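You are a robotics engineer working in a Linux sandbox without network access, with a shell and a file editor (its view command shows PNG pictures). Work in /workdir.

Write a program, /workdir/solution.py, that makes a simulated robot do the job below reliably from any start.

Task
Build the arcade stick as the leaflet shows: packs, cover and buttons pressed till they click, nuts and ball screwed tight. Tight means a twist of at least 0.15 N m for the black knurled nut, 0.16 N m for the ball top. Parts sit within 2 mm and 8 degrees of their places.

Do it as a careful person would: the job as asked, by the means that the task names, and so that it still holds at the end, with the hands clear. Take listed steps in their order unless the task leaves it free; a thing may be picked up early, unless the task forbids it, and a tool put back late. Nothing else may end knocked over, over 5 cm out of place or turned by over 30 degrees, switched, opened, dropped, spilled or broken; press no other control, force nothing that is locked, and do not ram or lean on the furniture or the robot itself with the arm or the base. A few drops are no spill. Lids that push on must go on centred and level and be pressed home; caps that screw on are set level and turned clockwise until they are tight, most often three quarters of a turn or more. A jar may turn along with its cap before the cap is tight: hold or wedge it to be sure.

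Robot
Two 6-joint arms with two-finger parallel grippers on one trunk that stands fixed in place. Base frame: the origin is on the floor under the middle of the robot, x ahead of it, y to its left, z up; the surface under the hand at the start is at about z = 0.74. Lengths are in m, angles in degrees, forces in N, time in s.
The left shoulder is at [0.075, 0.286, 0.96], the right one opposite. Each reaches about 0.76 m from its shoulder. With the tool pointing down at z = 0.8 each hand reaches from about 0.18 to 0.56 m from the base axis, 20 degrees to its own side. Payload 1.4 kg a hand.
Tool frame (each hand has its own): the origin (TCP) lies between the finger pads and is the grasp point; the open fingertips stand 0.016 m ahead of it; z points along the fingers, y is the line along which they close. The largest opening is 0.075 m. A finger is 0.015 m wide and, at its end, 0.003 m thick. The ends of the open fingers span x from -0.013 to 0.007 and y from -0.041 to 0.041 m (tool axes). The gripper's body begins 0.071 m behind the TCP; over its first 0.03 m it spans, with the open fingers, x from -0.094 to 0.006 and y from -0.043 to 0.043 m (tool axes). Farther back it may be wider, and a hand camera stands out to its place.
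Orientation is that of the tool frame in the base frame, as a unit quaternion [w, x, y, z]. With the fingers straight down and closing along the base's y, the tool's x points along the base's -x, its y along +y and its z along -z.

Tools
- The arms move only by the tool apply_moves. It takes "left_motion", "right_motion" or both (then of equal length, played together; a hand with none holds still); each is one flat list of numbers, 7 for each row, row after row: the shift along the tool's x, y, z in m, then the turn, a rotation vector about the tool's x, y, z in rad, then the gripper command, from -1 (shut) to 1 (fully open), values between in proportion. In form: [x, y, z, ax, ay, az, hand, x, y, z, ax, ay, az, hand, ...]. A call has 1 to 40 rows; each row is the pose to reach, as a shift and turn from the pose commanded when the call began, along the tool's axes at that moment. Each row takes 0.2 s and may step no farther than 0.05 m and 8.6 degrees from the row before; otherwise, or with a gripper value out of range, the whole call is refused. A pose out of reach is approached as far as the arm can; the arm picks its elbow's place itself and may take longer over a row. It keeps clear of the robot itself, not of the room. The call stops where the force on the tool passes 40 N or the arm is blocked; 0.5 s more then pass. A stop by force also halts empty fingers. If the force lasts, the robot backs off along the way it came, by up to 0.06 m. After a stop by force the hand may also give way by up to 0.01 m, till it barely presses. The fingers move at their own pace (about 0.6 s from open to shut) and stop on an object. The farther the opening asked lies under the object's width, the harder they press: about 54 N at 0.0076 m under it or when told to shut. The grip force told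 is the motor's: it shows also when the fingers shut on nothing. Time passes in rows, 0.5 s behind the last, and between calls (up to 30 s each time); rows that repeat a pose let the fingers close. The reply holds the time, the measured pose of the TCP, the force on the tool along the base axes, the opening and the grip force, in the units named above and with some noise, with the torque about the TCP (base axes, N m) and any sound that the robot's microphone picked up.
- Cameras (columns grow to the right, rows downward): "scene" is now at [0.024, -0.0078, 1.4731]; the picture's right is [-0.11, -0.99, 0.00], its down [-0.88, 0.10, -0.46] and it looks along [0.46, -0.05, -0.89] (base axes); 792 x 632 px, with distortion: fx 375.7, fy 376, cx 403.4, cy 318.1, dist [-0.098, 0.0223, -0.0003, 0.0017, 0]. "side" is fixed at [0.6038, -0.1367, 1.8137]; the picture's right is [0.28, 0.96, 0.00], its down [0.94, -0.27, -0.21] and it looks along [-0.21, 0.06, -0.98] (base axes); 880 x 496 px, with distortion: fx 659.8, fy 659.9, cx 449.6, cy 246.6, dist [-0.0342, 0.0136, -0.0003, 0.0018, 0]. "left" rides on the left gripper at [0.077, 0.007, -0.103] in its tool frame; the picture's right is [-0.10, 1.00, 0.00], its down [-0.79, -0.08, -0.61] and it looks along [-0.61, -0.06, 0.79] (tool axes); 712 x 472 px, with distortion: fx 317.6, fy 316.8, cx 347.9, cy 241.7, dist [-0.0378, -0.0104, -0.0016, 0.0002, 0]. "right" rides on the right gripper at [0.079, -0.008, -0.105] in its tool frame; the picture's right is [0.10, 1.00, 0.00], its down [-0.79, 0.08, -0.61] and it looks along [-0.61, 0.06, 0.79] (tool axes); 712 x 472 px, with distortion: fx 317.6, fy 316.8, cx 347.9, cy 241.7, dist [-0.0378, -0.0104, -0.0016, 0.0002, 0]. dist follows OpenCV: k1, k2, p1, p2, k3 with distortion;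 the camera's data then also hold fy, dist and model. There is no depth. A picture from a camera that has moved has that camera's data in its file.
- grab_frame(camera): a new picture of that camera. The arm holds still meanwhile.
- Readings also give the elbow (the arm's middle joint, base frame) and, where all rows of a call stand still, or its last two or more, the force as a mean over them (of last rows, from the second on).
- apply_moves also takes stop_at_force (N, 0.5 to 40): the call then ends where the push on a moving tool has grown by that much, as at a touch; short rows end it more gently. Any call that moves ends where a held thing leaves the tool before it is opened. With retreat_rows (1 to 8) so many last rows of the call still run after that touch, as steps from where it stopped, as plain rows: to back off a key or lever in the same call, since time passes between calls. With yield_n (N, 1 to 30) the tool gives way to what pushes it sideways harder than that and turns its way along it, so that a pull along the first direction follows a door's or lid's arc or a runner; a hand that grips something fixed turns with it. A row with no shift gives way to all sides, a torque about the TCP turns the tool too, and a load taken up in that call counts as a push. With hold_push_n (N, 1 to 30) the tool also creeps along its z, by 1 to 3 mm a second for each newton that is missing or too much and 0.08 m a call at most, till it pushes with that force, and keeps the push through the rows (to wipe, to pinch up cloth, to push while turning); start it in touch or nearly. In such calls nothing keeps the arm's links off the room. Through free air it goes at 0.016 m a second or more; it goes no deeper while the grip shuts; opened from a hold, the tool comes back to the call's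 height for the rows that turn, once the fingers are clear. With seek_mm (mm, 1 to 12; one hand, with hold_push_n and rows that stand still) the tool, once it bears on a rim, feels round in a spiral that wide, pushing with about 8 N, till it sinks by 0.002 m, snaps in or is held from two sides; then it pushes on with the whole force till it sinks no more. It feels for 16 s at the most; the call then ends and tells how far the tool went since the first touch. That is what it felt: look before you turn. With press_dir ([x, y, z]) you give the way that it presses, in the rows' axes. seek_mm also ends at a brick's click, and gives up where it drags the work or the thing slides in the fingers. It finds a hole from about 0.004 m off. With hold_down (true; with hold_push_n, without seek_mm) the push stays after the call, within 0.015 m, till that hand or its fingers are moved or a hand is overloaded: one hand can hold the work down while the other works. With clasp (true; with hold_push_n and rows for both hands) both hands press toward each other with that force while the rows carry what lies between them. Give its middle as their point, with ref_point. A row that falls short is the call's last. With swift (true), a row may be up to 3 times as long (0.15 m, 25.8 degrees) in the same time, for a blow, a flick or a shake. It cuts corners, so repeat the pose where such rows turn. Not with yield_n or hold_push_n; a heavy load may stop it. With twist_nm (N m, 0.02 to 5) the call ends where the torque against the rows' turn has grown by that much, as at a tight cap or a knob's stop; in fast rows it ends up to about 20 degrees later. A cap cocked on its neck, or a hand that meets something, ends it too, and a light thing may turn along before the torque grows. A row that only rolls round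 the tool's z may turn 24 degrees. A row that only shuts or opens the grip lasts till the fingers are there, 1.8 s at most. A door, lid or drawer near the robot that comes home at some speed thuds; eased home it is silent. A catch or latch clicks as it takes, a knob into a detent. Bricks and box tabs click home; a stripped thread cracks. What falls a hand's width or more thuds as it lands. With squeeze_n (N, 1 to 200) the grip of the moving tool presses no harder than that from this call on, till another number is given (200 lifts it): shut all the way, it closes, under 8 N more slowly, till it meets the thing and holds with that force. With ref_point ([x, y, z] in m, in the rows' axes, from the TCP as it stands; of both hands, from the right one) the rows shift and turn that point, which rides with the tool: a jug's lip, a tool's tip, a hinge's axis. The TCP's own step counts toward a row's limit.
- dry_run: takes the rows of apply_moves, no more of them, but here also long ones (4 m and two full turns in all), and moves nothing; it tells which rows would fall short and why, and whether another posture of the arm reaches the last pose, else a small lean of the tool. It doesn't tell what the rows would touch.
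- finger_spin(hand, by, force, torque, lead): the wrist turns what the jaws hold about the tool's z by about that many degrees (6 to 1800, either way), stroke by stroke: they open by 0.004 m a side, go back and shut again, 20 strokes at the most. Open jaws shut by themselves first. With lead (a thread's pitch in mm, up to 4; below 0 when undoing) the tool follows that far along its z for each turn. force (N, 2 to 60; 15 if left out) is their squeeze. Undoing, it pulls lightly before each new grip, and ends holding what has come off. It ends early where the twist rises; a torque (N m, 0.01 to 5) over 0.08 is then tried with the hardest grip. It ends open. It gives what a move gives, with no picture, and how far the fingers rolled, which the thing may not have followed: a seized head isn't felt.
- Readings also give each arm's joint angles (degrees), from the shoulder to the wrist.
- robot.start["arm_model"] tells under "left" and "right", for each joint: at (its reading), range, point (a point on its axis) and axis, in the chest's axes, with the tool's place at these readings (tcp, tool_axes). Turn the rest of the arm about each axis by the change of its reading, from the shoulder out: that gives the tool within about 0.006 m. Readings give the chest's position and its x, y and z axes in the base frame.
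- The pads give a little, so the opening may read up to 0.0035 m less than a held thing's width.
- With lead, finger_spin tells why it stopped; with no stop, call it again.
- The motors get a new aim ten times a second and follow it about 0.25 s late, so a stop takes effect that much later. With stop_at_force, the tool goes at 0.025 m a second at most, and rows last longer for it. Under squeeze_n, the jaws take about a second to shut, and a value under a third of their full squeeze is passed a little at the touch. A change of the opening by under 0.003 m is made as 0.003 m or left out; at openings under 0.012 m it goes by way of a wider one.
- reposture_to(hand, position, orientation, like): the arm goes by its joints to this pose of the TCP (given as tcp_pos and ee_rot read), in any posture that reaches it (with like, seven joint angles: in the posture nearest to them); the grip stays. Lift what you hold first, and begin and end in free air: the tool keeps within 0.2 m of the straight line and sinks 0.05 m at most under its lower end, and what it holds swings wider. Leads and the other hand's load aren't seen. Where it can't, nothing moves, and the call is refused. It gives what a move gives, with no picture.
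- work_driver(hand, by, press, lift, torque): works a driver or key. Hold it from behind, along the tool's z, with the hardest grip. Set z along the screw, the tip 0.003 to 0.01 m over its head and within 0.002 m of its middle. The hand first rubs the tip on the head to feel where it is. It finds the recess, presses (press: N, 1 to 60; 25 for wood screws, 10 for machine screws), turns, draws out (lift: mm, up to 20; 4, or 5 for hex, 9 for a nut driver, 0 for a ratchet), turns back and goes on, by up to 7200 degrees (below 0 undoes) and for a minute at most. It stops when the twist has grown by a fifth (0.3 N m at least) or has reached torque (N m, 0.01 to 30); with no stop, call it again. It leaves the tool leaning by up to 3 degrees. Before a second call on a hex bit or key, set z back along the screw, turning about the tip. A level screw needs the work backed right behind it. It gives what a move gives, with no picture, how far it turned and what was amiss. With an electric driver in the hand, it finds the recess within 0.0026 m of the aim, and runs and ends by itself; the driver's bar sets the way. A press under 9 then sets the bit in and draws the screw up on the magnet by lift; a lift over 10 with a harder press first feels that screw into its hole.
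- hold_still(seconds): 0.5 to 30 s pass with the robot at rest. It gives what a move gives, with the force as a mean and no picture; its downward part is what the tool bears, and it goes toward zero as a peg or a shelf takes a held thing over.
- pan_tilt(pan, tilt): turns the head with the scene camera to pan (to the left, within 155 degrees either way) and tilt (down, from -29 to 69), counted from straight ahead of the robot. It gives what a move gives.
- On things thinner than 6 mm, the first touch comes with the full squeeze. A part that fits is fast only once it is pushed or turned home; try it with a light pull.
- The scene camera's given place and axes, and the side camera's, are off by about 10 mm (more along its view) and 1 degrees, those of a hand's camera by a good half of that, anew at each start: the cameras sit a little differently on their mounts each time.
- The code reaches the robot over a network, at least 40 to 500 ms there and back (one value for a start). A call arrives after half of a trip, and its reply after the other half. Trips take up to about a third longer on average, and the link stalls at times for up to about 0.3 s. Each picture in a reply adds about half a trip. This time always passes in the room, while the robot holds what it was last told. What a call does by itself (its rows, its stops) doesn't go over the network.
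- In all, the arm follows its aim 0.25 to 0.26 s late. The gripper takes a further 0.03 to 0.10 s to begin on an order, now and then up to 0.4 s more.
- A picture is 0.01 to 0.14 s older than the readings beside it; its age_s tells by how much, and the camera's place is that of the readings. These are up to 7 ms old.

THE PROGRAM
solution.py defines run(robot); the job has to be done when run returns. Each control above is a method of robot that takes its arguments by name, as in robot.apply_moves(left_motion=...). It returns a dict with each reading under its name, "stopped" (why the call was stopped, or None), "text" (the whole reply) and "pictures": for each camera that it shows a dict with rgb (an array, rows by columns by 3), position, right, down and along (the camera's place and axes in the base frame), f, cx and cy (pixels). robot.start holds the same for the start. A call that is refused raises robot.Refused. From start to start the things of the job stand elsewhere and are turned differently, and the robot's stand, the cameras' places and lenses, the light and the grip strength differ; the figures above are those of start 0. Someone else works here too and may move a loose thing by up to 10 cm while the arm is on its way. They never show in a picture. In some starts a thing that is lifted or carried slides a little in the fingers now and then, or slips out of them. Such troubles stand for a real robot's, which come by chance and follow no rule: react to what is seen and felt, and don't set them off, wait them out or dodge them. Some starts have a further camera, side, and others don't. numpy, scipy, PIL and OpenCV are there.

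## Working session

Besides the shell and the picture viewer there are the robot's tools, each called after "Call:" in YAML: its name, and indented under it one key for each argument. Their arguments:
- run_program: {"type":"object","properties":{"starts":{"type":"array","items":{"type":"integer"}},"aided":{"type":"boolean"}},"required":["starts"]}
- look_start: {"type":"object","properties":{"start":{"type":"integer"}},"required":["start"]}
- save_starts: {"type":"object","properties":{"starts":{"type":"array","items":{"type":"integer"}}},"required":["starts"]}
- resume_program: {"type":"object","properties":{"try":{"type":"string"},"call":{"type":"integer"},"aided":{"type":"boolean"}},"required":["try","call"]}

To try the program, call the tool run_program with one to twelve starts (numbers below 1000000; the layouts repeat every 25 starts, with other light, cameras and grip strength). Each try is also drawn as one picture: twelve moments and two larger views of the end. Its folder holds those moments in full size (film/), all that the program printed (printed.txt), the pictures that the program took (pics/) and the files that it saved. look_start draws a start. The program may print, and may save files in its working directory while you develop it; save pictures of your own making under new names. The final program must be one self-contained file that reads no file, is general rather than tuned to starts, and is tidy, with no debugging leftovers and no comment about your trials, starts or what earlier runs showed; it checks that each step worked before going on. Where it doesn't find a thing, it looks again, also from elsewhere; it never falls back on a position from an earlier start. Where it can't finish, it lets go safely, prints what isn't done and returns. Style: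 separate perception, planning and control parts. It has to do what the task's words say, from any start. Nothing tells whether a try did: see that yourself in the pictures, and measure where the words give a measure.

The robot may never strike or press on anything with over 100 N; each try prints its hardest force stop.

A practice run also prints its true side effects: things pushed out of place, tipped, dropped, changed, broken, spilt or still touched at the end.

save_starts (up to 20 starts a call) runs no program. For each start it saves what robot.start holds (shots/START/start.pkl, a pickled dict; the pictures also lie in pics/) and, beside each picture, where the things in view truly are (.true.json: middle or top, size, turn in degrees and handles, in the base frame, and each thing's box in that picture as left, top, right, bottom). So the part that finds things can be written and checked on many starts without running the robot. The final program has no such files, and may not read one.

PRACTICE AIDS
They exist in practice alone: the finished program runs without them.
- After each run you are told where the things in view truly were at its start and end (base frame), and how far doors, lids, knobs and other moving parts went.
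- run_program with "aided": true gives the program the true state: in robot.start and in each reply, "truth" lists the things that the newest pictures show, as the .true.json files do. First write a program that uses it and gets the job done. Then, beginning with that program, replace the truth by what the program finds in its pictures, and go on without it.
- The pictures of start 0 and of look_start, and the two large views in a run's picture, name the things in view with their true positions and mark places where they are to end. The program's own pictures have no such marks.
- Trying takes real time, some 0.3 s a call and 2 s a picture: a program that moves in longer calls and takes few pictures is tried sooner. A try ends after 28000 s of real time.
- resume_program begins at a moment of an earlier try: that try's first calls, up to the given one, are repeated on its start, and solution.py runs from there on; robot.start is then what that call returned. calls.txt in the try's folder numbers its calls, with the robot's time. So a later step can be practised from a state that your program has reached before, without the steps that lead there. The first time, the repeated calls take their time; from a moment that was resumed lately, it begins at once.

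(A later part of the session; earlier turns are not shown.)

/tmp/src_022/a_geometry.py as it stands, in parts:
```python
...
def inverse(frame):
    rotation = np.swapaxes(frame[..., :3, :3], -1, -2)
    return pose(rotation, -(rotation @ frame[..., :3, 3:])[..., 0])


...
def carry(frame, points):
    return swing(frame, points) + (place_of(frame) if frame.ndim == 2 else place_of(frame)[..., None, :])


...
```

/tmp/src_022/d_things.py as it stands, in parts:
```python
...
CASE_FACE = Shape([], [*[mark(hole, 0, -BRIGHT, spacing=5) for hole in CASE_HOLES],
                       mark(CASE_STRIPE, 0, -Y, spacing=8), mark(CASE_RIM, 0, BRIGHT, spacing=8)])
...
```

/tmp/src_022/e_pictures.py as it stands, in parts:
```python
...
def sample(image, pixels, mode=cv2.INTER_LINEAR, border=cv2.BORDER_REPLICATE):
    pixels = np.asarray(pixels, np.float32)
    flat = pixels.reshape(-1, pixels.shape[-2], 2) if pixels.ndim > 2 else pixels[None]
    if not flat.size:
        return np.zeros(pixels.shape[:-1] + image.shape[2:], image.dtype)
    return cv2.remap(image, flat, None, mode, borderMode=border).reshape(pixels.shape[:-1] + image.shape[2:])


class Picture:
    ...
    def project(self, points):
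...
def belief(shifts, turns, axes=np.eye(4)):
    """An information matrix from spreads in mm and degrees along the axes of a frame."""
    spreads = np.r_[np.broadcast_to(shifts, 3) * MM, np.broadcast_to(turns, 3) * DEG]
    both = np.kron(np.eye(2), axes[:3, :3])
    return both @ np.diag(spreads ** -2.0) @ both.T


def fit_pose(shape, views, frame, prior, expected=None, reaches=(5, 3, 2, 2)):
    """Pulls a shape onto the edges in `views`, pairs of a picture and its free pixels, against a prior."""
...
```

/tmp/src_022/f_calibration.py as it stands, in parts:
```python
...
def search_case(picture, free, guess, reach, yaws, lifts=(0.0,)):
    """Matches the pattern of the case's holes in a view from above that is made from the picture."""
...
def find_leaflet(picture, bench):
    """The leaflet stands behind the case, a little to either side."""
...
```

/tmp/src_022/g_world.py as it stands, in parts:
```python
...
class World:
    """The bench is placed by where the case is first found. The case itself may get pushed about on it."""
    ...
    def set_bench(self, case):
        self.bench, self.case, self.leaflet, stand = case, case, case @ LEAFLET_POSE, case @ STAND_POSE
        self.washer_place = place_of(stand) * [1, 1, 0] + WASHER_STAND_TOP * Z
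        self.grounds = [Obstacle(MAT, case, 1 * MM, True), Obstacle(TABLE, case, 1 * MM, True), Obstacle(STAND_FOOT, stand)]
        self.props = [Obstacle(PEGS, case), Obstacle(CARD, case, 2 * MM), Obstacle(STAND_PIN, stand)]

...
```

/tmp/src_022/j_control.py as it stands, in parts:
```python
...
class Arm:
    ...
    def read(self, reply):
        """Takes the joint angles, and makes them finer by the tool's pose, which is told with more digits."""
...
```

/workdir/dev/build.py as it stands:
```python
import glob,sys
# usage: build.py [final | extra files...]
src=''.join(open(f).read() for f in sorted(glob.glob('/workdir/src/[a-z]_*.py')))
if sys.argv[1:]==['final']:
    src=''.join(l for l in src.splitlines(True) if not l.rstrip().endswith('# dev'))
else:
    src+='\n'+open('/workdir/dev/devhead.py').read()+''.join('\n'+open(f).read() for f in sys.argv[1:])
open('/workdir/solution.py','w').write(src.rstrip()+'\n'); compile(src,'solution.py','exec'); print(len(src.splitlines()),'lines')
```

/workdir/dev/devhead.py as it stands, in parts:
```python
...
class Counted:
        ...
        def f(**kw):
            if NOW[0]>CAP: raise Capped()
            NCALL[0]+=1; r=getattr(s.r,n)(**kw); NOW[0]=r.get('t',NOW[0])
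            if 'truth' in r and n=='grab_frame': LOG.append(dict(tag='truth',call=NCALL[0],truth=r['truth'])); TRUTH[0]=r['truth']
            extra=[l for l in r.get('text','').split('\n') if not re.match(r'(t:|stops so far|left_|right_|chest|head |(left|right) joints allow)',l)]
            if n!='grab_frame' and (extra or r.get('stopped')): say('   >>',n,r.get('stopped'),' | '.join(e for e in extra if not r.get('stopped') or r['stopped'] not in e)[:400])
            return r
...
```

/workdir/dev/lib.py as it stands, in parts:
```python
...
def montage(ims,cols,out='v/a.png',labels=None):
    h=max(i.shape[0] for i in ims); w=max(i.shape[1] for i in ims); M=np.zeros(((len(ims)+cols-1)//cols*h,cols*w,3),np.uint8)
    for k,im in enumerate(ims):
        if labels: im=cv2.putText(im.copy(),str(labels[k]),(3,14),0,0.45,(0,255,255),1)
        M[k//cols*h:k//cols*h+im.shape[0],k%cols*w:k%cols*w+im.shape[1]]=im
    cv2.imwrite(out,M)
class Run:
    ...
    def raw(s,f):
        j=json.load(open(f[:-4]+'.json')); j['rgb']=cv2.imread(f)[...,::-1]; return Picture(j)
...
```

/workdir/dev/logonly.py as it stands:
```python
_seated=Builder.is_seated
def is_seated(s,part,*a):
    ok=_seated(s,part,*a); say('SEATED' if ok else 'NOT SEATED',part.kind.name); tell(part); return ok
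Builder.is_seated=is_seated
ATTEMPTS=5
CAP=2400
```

```bash
cd /workdir; cat src/i_planning.py
```

```text
# ======================================================================================================================
# Planning
# ======================================================================================================================

HOVER = 0.035
FINGER_GAP, RELEASE_GAP = 5 * MM, 2.5 * MM
AMPLE_ROOM = 0.02
REGRASP_COST, FAILURE_COST = 6.0, 4.0
STRETCHED_ELBOW = 43
STROKE_STEP, LONGEST_STROKE, STROKE_GAP = 5.0, 170, 7 * MM
PARKED = np.array([-40, 10, 90, 80, 90, -15.0])
TRUNK_PROBES = np.array([sphere for sphere in hand_spheres(0.06) if sphere[2] < -0.03 or sphere[2] > 0.012])


def room_for(frames, spheres, obstacles):
    """For each pose of a set of spheres: the least room beyond each obstacle's margin, and to anything but surfaces."""
    centres, radii = carry(frames, spheres[:, :3]).reshape(-1, 3), np.tile(spheres[:, 3], len(frames))
    owners = np.repeat(np.arange(len(frames)), len(spheres))
    room, elbow_room = np.full((2, len(frames)), AMPLE_ROOM)
    if not len(frames):
        return room, elbow_room
    low, high = centres - radii[:, None], centres + radii[:, None]
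    lowest, highest = low.min(0), high.max(0)
    for obstacle in obstacles:
        start, end = obstacle.low - obstacle.margin - AMPLE_ROOM, obstacle.high + obstacle.margin + AMPLE_ROOM
        if (lowest > end).any() or (highest < start).any():
            continue
        near = np.flatnonzero(low[:, 2] < end[2])
        near = near[((low[near] < end) & (high[near] > start)).all(1)]
        left = obstacle.shape.distance(carry(obstacle.inward, centres[near])) - radii[near] - obstacle.margin
        np.minimum.at(room, owners[near], left)
        if not obstacle.is_surface:
            np.minimum.at(elbow_room, owners[near], left)
    return room, elbow_room


def strain(joints):
    """A cost that grows toward the joints' ends and toward a stretched arm, and is infinite beyond them."""
    margins = np.minimum(joints - JOINT_LIMITS[:, 0], JOINT_LIMITS[:, 1] - joints)
    margins[..., 2] -= 22
    cost = (np.clip(1 - margins / 20, 0, None) ** 2).sum(-1)
    return np.where(margins.min(-1) > 3, cost, np.inf)


def part_spheres(kind):
    corners = kind.shape.corners
    corners = corners[::3] if kind.is_round else np.vstack([corners, kind.shape.edges["point"][::4]])
    return np.c_[corners, np.full(len(corners), 1 * MM)]


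@dataclass
class Choice:
    """A pose, or a run of poses, for a hand."""
    hand: str
    tool: np.ndarray
    cost: float


@dataclass
class Grasp(Choice):
    width: float
    opening: float
    is_rough: bool = False

    def is_like(self, hand, tools):
        distance, angle = gap(self.tool, tools)
        return (self.hand == hand) & (distance < 0.012) & (angle < 17)

    def following(self, kind, before, after):
        """A rough grasp is hard to come by, so it moves along with a part that has hardly moved; else None."""
        if self.is_rough and gap(before, after)[0] < 3 * MM and kind.turn_between(before, after) < 15:
            return replace(self, tool=moved(self.tool, (place_of(after) - place_of(before)) * [1, 1, 0]))
        return None

    def cost_of_change(self, hand, tools):
        return np.where(self.is_like(hand, tools), gap(tools, self.tool)[1] / 30, 2.5)


def cost_of(choice):
    return choice.cost


class Planner:
    """Chooses poses and paths for one hand."""

    def __init__(self, world, calibration):
        self.world, self.calibration, self.hand = world, calibration, calibration.hand
        self.trunk = [Obstacle(CHEST, np.eye(4), 15 * MM), Obstacle(SHOULDER, pose(place=shoulder_of(self.hand)), 14 * MM)]

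    def trunk_room(self, joints):
        return room_for(chain(self.hand, joints)[0], TRUNK_PROBES, self.trunk)[0]

    def reach_costs(self, tools):
        joints = self.calibration.joints(tools, exact=False)
        costs = strain(joints) + np.nan_to_num(np.clip((STRETCHED_ELBOW + 12 - joints[:, 2]) / 25, 0, None)) ** 2
        near = np.flatnonzero(np.isfinite(costs) & (place_of(tools @ shift(z=-0.1))[:, 0] < 0.32))
        room = self.trunk_room(joints[near])
        costs[near] += np.where(room > 0, np.clip(1 - room / 0.01, 0, None) ** 2, np.inf)
        return costs

    def pose_costs(self, tools, opening, obstacles, hover=HOVER):
        """What it costs to come down to each pose from above with the fingers that far apart."""
        costs = np.where(axis_of(tools)[:, 2] < -0.45, 0.0, np.inf)
        for lift in (0, hover):
            alive = np.flatnonzero(np.isfinite(costs))
            costs[alive] += self.reach_costs(moved(tools[alive], lift * Z)) / 2
        spheres = hand_spheres(opening)
        for lift, chosen in ((0, spheres[[0, 3, -1]]), (0, spheres), (hover / 2, spheres), (hover, spheres)):
            alive = np.flatnonzero(np.isfinite(costs))
            room, elbow_room = room_for(moved(tools[alive], lift * Z), chosen, obstacles)
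            crowding = 3 * np.clip(1 - elbow_room / 0.008, 0, None) ** 2 * (chosen is spheres) / (1 + 2 * (lift > 0))
            costs[alive] += np.where(room > 0, crowding, np.inf)
        return costs + (angle_between(axis_of(tools), -Z) / 35) ** 2 + 4 * axis_of(tools, 1)[:, 2] ** 2

    def preference(self, tools, favoured):
        """Poses like those of grasps that have failed cost more, and those like the favoured grasp less."""
        costs = sum(FAILURE_COST * grasp.is_like(self.hand, tools) for grasp in self.world.failed_grasps)
        return costs if favoured is None else costs + favoured.cost_of_change(self.hand, tools)

    def grasp_costs(self, kind, frame, obstacles, grasps=None, widths=None, finger_gap=FINGER_GAP, stroke=0, favoured=None):
        """For each grasp of a part at this pose: the cost and the tool's pose at the best spin.

        The hand is to be able to turn the part clockwise from there by `stroke` spins.
        """
        grasps, widths = (kind.grasps, kind.widths) if grasps is None else (grasps, widths)
        if kind.is_round and abs(frame[2, 2]) < 0.99:
            frame = frame @ turn(Z, np.arctan2(frame[2, 1], frame[2, 0]) / DEG)
        tools = (frame @ kind.spins)[:, None] @ grasps
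        costs = np.empty(tools.shape[:2])
        for width in np.unique(widths):
            chosen = widths == width
            costs[:, chosen] = self.pose_costs(tools[:, chosen].reshape(-1, 4, 4), width + 2 * finger_gap,
                                               obstacles).reshape(len(tools), -1)
        costs = np.mean([np.roll(costs, spins, 0) for spins in range(stroke + 1)], 0) + self.preference(tools, favoured)
        best, columns = costs.argmin(0), np.arange(len(grasps))
        return costs[best, columns], tools[best, columns]

    def rough_grasp(self, part, favoured=None):
        """A grasp that may shut askew and turn the part, and brush what it lies on. It will do to bring it to a better place."""
        yaw, pitch, roll, bite = grid(np.arange(0, 360, 7.5), np.arange(-45, 61, 5), range(-16, 17, 8), (7, 5, 3, 1, -1, -3)).T
        kind, attitudes = part.kind, tool_pose(np.zeros(3), yaw, pitch) @ turn(X, roll)
        corners, closings = carry(part.frame, kind.shape.corners), axis_of(attitudes, 1)
        along, depths = closings @ corners.T, axis_of(attitudes) @ corners.T
        touched = [side * along > (side * along).max(1, keepdims=True) - 1 * MM for side in (1, -1)]
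        middles = np.mean([chosen @ corners / chosen.sum(1, keepdims=True) for chosen in touched], 0)
        ahead = np.max([np.where(chosen, depths, np.inf).min(1) for chosen in touched], 0) - dot(middles, axis_of(attitudes))
        tools = moved(attitudes, middles) @ shift(1 * MM, 0, ahead + bite * MM - FINGERTIP)
        proper = np.unique(axis_of(products(part.frame @ kind.spins, kind.grasps), 1).round(3), axis=0)
        costs = np.arccos(abs(closings @ unit(proper).T).max(1).clip(0, 1)) / DEG / 12 + (7 - bite) ** 2 / 16
        openings = np.ceil(np.ptp(along, axis=1) / MM + 7) * MM
        costs[openings > FULL_OPENING] = np.inf
        for opening in np.unique(openings[np.isfinite(costs)]):
            chosen = openings == opening
            costs[chosen] += self.pose_costs(moved(tools[chosen], 1 * MM * Z), opening, self.world.obstacles(self.hand, part))
        costs += self.preference(tools, favoured)
        best = costs.argmin()
        return Grasp(self.hand, tools[best], costs[best], np.ptp(along[best]), openings[best], is_rough=True)

    def raised(self, joints, lift):
        """The posture that much higher: straight up where that is in reach, else tipped back at the shoulder."""
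        tool = chain(self.hand, joints)[0]
        higher = solve_joints(self.hand, moved(tool, lift * Z))
        if strain(higher) < strain(joints) + 0.5:
            return higher
        return joints - np.eye(6)[1] * lift / max(0.2, norm((place_of(tool) - shoulder_of(self.hand))[:2])) / DEG

    def path(self, start, goal, spheres, but=None):
        """Joint postures from one to another, over whatever lies between."""
        obstacles, best = self.world.obstacles(self.hand, but), None
        for lift in (0, 0.02, 0.04, 0.06, 0.09, 0.12, 0.16, 0.2):
            first, last = self.raised(start, lift), self.raised(goal, lift)
            count = int(abs(last - first).max() / 1.5) + 2
            postures = np.linspace(first, last, count)
            room = np.minimum(room_for(self.calibration.tool(postures), spheres, obstacles)[0], self.trunk_room(postures) + 0.01)
            wanted = np.minimum(0.015, np.minimum(room[0] + 0.002 * np.arange(count), room[-1] + 0.002 * np.arange(count)[::-1]))
            shortfall = (np.maximum(wanted, 0.004) - 0.001 - room).max()
            if best is None or shortfall < best[0]:
                best = shortfall, lift, first, last
            if shortfall <= 0:
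                break
        _, lift, first, last = best
        return [first, last, goal] if lift else [goal]

    def practice_views(self, joints, count):
        """Postures that differ widely and all show the case, in a handy order."""
        yaw, pitch, lean, side, distance = grid(np.arange(0, 360, 20), range(-20, 51, 14), (-22, 0, 22), (-0.08, 0, 0.08), (0.2, 0.26)).T
        attitudes, eye = tool_pose(np.zeros(3), yaw, pitch) @ turn(X, lean), place_of(self.calibration.mount())
        sights = eye + np.outer(distance, [-np.sin(17 * DEG), 0, np.cos(17 * DEG)])
        targets = carry(self.world.case, np.outer(side, Y) - 0.01 * X)
        tools = moved(attitudes, targets - (attitudes[:, :3, :3] @ sights[..., None])[..., 0])
        postures = self.calibration.joints(tools, exact=False)
        usable = (self.reach_costs(tools) < 0.5) & (angle_between(place_of(tools @ pose(place=eye)) - targets, Z) < 42)
        spheres = hand_spheres(FULL_OPENING) + [0, 0, 0, 0.02]
        postures = postures[usable][room_for(tools[usable], spheres, self.world.obstacles(self.hand))[0] > 0.015]
        scaled = postures / [20, 25, 25, 30, 15, 60]
        chosen = [norm(scaled - scaled.mean(0)).argmin()]
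        while len(chosen) < count:
            chosen.append(norm(scaled[:, None] - scaled[chosen]).min(1).argmax())
        tour = [joints]
        while chosen:
            tour.append(postures[chosen.pop(int(abs(postures[chosen] - tour[-1]).max(1).argmin()))])
        return tour[1:]

    def cheapest_with_room(self, tools, costs, joints, spheres, room, but=None):
        """The poses in reach that leave this much room, cheapest first, and their costs with the way there."""
        costs = costs + self.reach_costs(tools)
        costs += np.nan_to_num(abs(self.calibration.joints(tools, exact=False) - joints).max(1)) / 120
        order = np.argsort(costs)[:min(400, np.isfinite(costs).sum())]
        order = order[room_for(tools[order], spheres, self.world.obstacles(self.hand, but))[0] > room]
        return tools[order], costs[order]

    def viewpoint(self, target, joints, distance, slant, toward=Z, avoid=(), but=None):
        """A pose from which the hand's camera sees a point at a slant to `toward`, and not as the eyes in `avoid` did."""
        yaw, pitch, ahead, scale = grid(np.arange(0, 360, 15), np.arange(-22.5, 76, 7.5), (9, 17, 25), (1, 1.25, 1.6)).T
        attitudes, eye = tool_pose(np.zeros(3), yaw, pitch), place_of(self.calibration.mount())
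        sights = eye + (distance * scale)[:, None] * np.c_[-np.sin(ahead * DEG), 0 * ahead, np.cos(ahead * DEG)]
        tools = moved(attitudes, target - (attitudes[:, :3, :3] @ sights[..., None])[..., 0])
        backs = place_of(tools @ pose(place=eye)) - target
        costs = ((angle_between(backs, toward) - slant) / 15) ** 2 + 3 * (scale - 1) + abs(ahead - 17) / 40
        for other in avoid:
            costs += 6 * np.exp(-(angle_between(backs, other - target) / 35) ** 2)
        tools, costs = self.cheapest_with_room(tools, costs, joints, hand_spheres(FULL_OPENING), 0.012, but)
        if not len(tools):
            return Choice(self.hand, None, np.inf)
        lines = target + (place_of(tools @ pose(place=eye))[:, None] - target) * np.linspace(0.08, 0.9, 14)[:, None]
        room = room_for(pose(place=lines.reshape(-1, 3)), np.zeros((1, 4)), self.world.obstacles(self.hand, but) + self.trunk)[0]
        costs += 8 * np.clip(1 - room.reshape(-1, 14).min(1) / 0.008, 0, 2)
        return Choice(self.hand, tools[costs.argmin()], costs.min())

    def showing_pose(self, in_hand, joints, spheres):
        """A pose, low in front of the robot, in which the underside of a held part faces the other arm."""
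        side = SIDES[self.hand]
        x, z, yaw, pitch, roll = grid((0.3, 0.36), (0.87, 0.9), range(0, 360, 15), range(15, 91, 15), range(-90, 181, 45)).T
        tools = tool_pose(np.c_[x, np.full(len(x), 0.03 * side), z], yaw, pitch) @ turn(Z, roll)
        costs = (angle_between(-axis_of(tools @ in_hand), [0, -side, -0.25]) / 15) ** 2 + z / 0.05
        costs[axis_of(tools)[:, 1] * side > 0.1] = np.inf
        tools, costs = self.cheapest_with_room(tools, costs, joints, spheres, 0.015)
        return Choice(self.hand, tools[costs.argmin()], costs.min()) if len(tools) else Choice(self.hand, None, np.inf)

    def pressing_pose(self, part, joints):
        """A pose in which the shut fingertips touch the middle of a part's top."""
        top = place_of(part.frame) + part.kind.shape.corners[:, 2].max() * Z
        tools = tool_pose(top, *grid(np.arange(0, 360, 15), np.arange(-45, 46, 7.5)).T) @ shift(0, 0, -FINGERTIP)
        costs = self.pose_costs(moved(tools, 4 * MM * Z), 0, self.world.obstacles(self.hand, part), 0.02)
        costs += (angle_between(axis_of(tools), -Z) / 20) ** 2
        costs += np.nan_to_num(abs(self.calibration.joints(tools, exact=False) - joints).max(1)) / 60
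        return Choice(self.hand, tools[costs.argmin()], costs.min())

    def turning_costs(self, tools, opening, part):
        """The fingertips may pass things closely; the rest of the hand swings wider and is given more room."""
        spheres = hand_spheres(opening)
        spheres[:, 3] += np.interp(spheres[:, 2], (-8 * MM, 10 * MM), (3 * MM, -1 * MM))
        room = room_for(tools, spheres, self.world.obstacles(self.hand, part))[0]
        return np.where(room > 0, self.reach_costs(tools), np.inf)

    def is_bent(self, tools):
        """Whether the elbow is bent enough for fine work."""
        return np.nan_to_num(self.calibration.joints(tools, exact=False)[:, 2]) > STRETCHED_ELBOW

    def first_stroke(self, part, frame, in_hand, opening):
        """The poses through which a part that is at `frame` can be turned clockwise in the grasp that brought it."""
        tools = frame @ turn(Z, -np.arange(0, 220, STROKE_STEP)) @ inverse(in_hand)
        usable = np.isfinite(self.turning_costs(tools, opening, part)) & self.is_bent(tools)
        return tools[:max(2, np.argmin(np.r_[usable, False]))]

    def best_stroke(self, part, thread):
        """The poses of a clockwise sweep of the fingers round a mounted part, where there is most room for it."""
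        best, point = Choice(self.hand, None, np.inf), place_of(part.frame) + thread.height * MM * Z
        for lean in (0, 7.5, -7.5, 15, -15, 22.5, -22.5, 30, -30, 37.5):
            tools = pose(place=point) @ turn(Z, -np.arange(0, 720, STROKE_STEP)) @ pinch(thread.bite, 180 - lean)
            costs = self.turning_costs(tools, thread.width * MM + 2 * STROKE_GAP, part) + self.reach_costs(moved(tools, 0.025 * Z))
            for usable, risk in ((np.isfinite(costs) & self.is_bent(tools), 0), (np.isfinite(costs), 6)):
                edges = np.flatnonzero(np.diff(np.r_[False, usable, False])).reshape(-1, 2)
                for start, end in edges[np.diff(edges)[:, 0] > 5]:
                    cost = 1000 / (STROKE_STEP * (end - start - 1)) + costs[start:end].mean() / 2 + abs(lean) / 15 + risk
                    spare = max(0, int(end - start - LONGEST_STROKE / STROKE_STEP) // 2)
                    best = min(best, Choice(self.hand, tools[start + spare:end - spare], cost), key=cost_of)
        return best


class Route:
    """How a part gets to its seat: at once, or by being set down on the mat and taken again in another grasp."""

    def __init__(self, world, planners, part, step):
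        self.world, self.planners, self.part, self.kind, self.step = world, planners, part, part.kind, step
        self.seat_costs, self.stations, self.tables, self.values = {}, None, {}, None

    def obstacles(self, hand):
        return self.world.obstacles(hand, self.part)

    def at_seat(self, hand, grasps=None, widths=None):
        stroke = 3 if isinstance(self.step.fastening, Thread) else 0
        costs, tools = map(np.array, zip(*[
            self.planners[hand].grasp_costs(self.kind, self.world.case @ arrival, self.obstacles(hand), grasps, widths,
                                            RELEASE_GAP, stroke) for arrival in self.step.arrivals()]))
        costs = 1.5 * costs + np.array(self.step.tilts)[:, None] / 3
        best, columns = costs.argmin(0), np.arange(costs.shape[1])
        return costs[best, columns], tools[best, columns]

    def free_spots(self):
        """Roomy places on the mat, within easy reach of either hand or of both."""
        half = self.kind.shape.corners.max(0)[:2].min()
        spots = grid(*(np.arange(low + half + 0.012, high - half - 0.011, 0.012) for low, high in MAT_AREA.T), [0.0])
        spots = carry(self.world.bench, spots) * [1, 1, 0] + (MAT_TOP + 0.004) * Z
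        upright = [obstacle for obstacle in self.world.obstacles(but=self.part) if obstacle.shape not in (MAT, TABLE)]
        room = np.min([obstacle.shape.distance(carry(obstacle.inward, spots)) for obstacle in upright], 0) - half
        base = np.where(room > 0.012, 3 * np.clip(1 - room / 0.05, 0, None) ** 2, np.inf)
        base += norm(spots - place_of(self.part.frame)) + norm(spots - place_of(self.world.case @ self.step.seat))
        reach = [((norm((spots - shoulder_of(hand))[:, :2]) - 0.4) / 0.08) ** 2 for hand in SIDES]
        chosen = []
        for costs in (sum(reach), *reach, sum(reach), *reach):
            costs = costs + base + sum(np.where(norm(spots - spot) < 0.06, np.inf, 0) for spot in chosen)
            if np.isfinite(costs.min()):
                chosen.append(spots[costs.argmin()])
        return chosen

    def find_stations(self):
        """Resting poses on the mat, each with what is left to do from there."""
        kind, frames, risks = self.kind, [], []
        overturned = angle_between(axis_of(self.part.frame), Z) > 15
        for spot, (index, rest) in itertools.product(self.free_spots(), enumerate(kind.rests)):
            up = axis_of(rest)[2]
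            if index == 0 or overturned and up > -0.99:
                yaws = [0] if index == 0 and kind.is_round else np.arange(0, kind.period if index == 0 else 360, 30)
                frames += [self.world.resting(kind, turn(Z, yaw) @ rest, spot) for yaw in yaws]
                risks += [1.5 * bool(index)] * len(yaws)
        frames, risks = np.reshape(frames, (-1, 4, 4)), np.array(risks)
        fits = room_for(frames, part_spheres(kind), self.world.obstacles(but=self.part))[1] > 0.005
        fits &= room_for(moved(frames, 0.01 * Z), part_spheres(kind), self.world.obstacles(but=self.part))[0] > 0.005
        self.stations, risks = frames[fits], risks[fits]
        self.tables = {hand: np.reshape([planner.grasp_costs(kind, frame, self.obstacles(hand))[0] for frame in self.stations],
                                        (-1, len(kind.grasps))) for hand, planner in self.planners.items()}
        self.values = np.full(len(self.stations), np.inf)
        for _ in range(4):
            self.values = REGRASP_COST + risks + np.min([(table + kind.costs + self.costs_to_go(hand)).min(1)
                                                         for hand, table in self.tables.items()], 0)

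    def costs_to_go(self, hand):
        if hand not in self.seat_costs:
            self.seat_costs[hand] = self.at_seat(hand)[0]
        if self.stations is None or not len(self.stations):
            return self.seat_costs[hand]
        return np.minimum(self.seat_costs[hand], (self.tables[hand] + self.values[:, None]).min(0))

    def grasp(self, favoured=None):
        """The best first grasp, or None. Where none fits, the fingers open less, or take the part roughly."""
        for finger_gap in () if favoured and favoured.is_rough else (FINGER_GAP, RELEASE_GAP):
            picks = [(hand, *planner.grasp_costs(self.kind, self.part.frame, self.obstacles(hand), finger_gap=finger_gap, favoured=favoured))
                     for hand, planner in self.planners.items()]
            picks = [pick for pick in picks if np.isfinite(pick[1]).any()]
            while picks:
                best = min((self.best_of(*pick, finger_gap) for pick in picks), key=cost_of)
                if best.cost < REGRASP_COST + 1 or self.stations is not None:
                    if np.isfinite(best.cost):
                        return best
                    break
                self.find_stations()
        best = min((planner.rough_grasp(self.part, favoured) for planner in self.planners.values()), key=cost_of)
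        return best if np.isfinite(best.cost) else None

    def best_of(self, hand, costs, tools, finger_gap):
        """Of one hand's grasps, the one with the cheapest way on."""
        costs = costs + self.kind.costs + self.costs_to_go(hand)
        best = costs.argmin()
        width = self.kind.widths[best]
        return Grasp(hand, tools[best], costs[best], width, width + 2 * finger_gap)

    def to_seat(self, hand, grasp, width):
        (cost,), (tool,) = self.at_seat(hand, grasp[None], np.array([width]))
        return Choice(hand, tool, cost)

    def to_station(self, hand, grasp, width):
        if self.stations is None:
            self.find_stations()
        best = Choice(hand, None, np.inf)
        for frame, value in sorted(zip(self.stations, np.minimum(self.values, 100)), key=lambda item: item[1]):
            if value < best.cost:
                (cost,), (tool,) = self.planners[hand].grasp_costs(self.kind, moved(frame, 1.5 * MM * Z), self.obstacles(hand),
                                                                   grasp[None], np.array([width]), RELEASE_GAP)
                best = min(best, Choice(hand, tool, cost + value), key=cost_of)
        return best

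    def to_mat(self, hand, spheres):
        """A pose low over the mat in which to let go of the part, however it is held."""
        attitudes = tool_pose(np.zeros(3), *grid(np.arange(0, 360, 30), np.arange(-30, 46, 15)).T)
        depths = (spheres[:, 3] - carry(attitudes, spheres[:, :3])[..., 2]).max(1) + 2 * MM
        tools = products(pose(place=np.array(self.free_spots()) * [1, 1, 0] + MAT_TOP * Z), moved(attitudes, np.outer(depths, Z)))
        costs = self.planners[hand].reach_costs(tools) + angle_between(axis_of(tools), -Z) / 30
        costs[room_for(tools, spheres, self.obstacles(hand))[0] < 0] = np.inf
        return Choice(hand, tools[costs.argmin()], costs.min())
```

```bash
cd /workdir; cat > /tmp/t20.py <<'EOF'
exec(open('dev/lib.py').read())
ims=[];labs=[]
for d in sorted(glob.glob('runs/02[12]_*')):
    r=Run(d); W=World(); C=[l for l in r.L if l["tag"]=="case"][0]["case"]; W.set_bench(C)
    p=r.raw(r.scenes[0]); g=search_case(p,p.free,W.case,.04,[0]); f=fit_pose(CASE_FACE,[(p,p.free)],g,belief(15,1),reaches=(3,2,2)); p.camera=W.case@inverse(f.frame)@p.camera; L=find_leaflet(p,C)
    zs,ys=np.arange(.29,.0,-.0015),np.arange(.212,-.212,-.0015); P=carry(L,np.stack(np.broadcast_arrays(0*zs[:,None],ys[None],zs[:,None]),-1))
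    px=p.project(P); ims.append(sample(p.rgb,px,cv2.INTER_CUBIC)[...,::-1].copy()); labs.append(int(d[-3:])%25)
montage(ims,5,labels=labs)
EOF
python3 /tmp/t20.py
```

```text
(no output)
```

View /workdir/v/a.png

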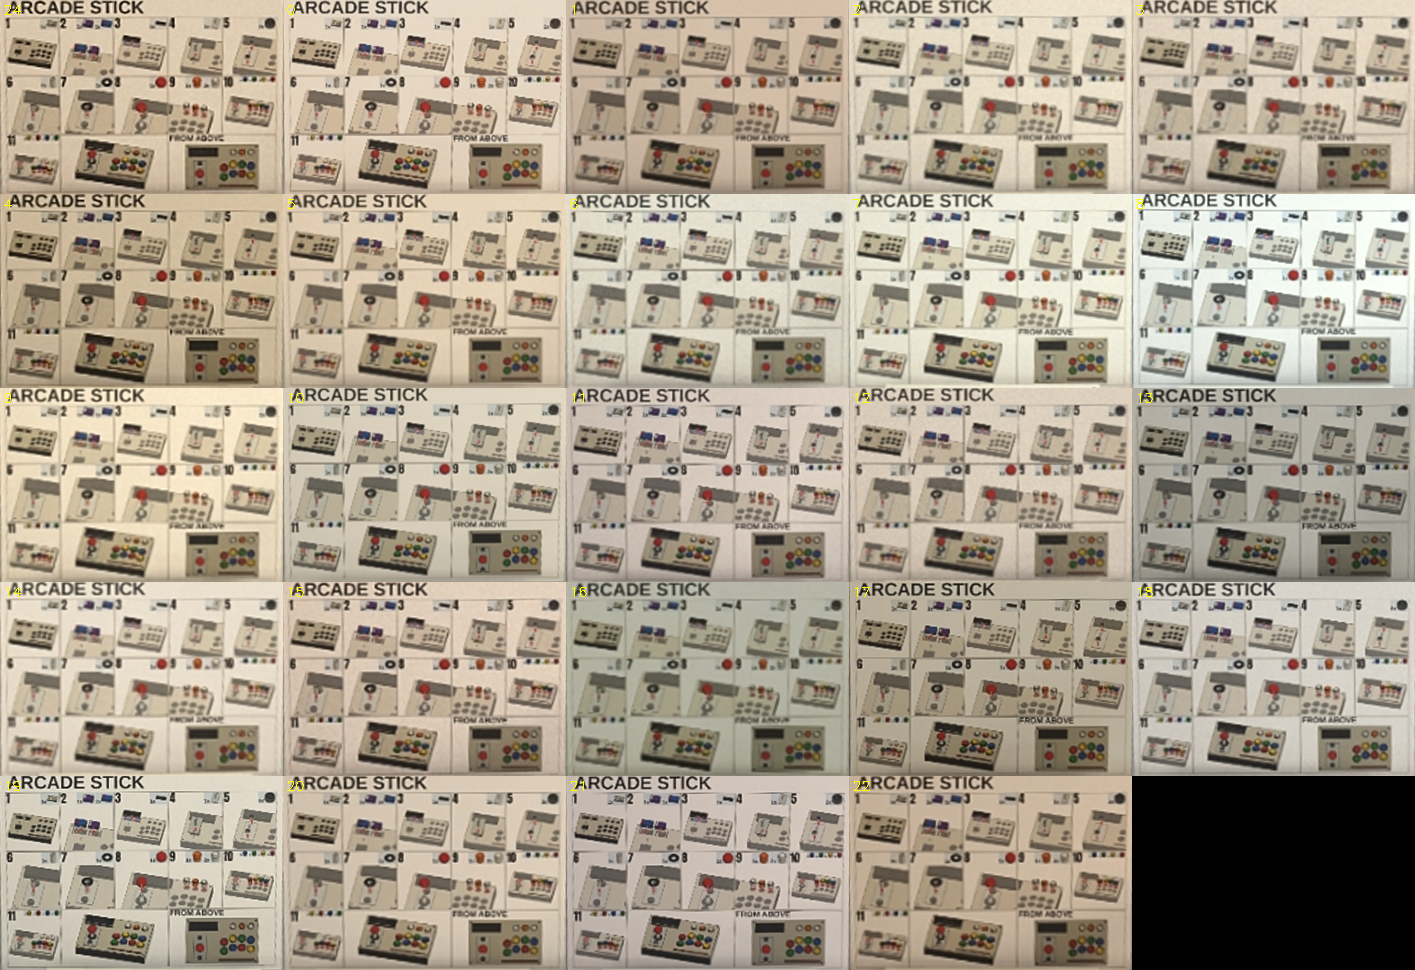

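```bash
cd /workdir; python3 dev/build.py dev/logonly.py; python3 dev/fake.py 1 | tail -2
```

```text
2713 lines
345 606s END cpu 9
The arcade stick is built.
```

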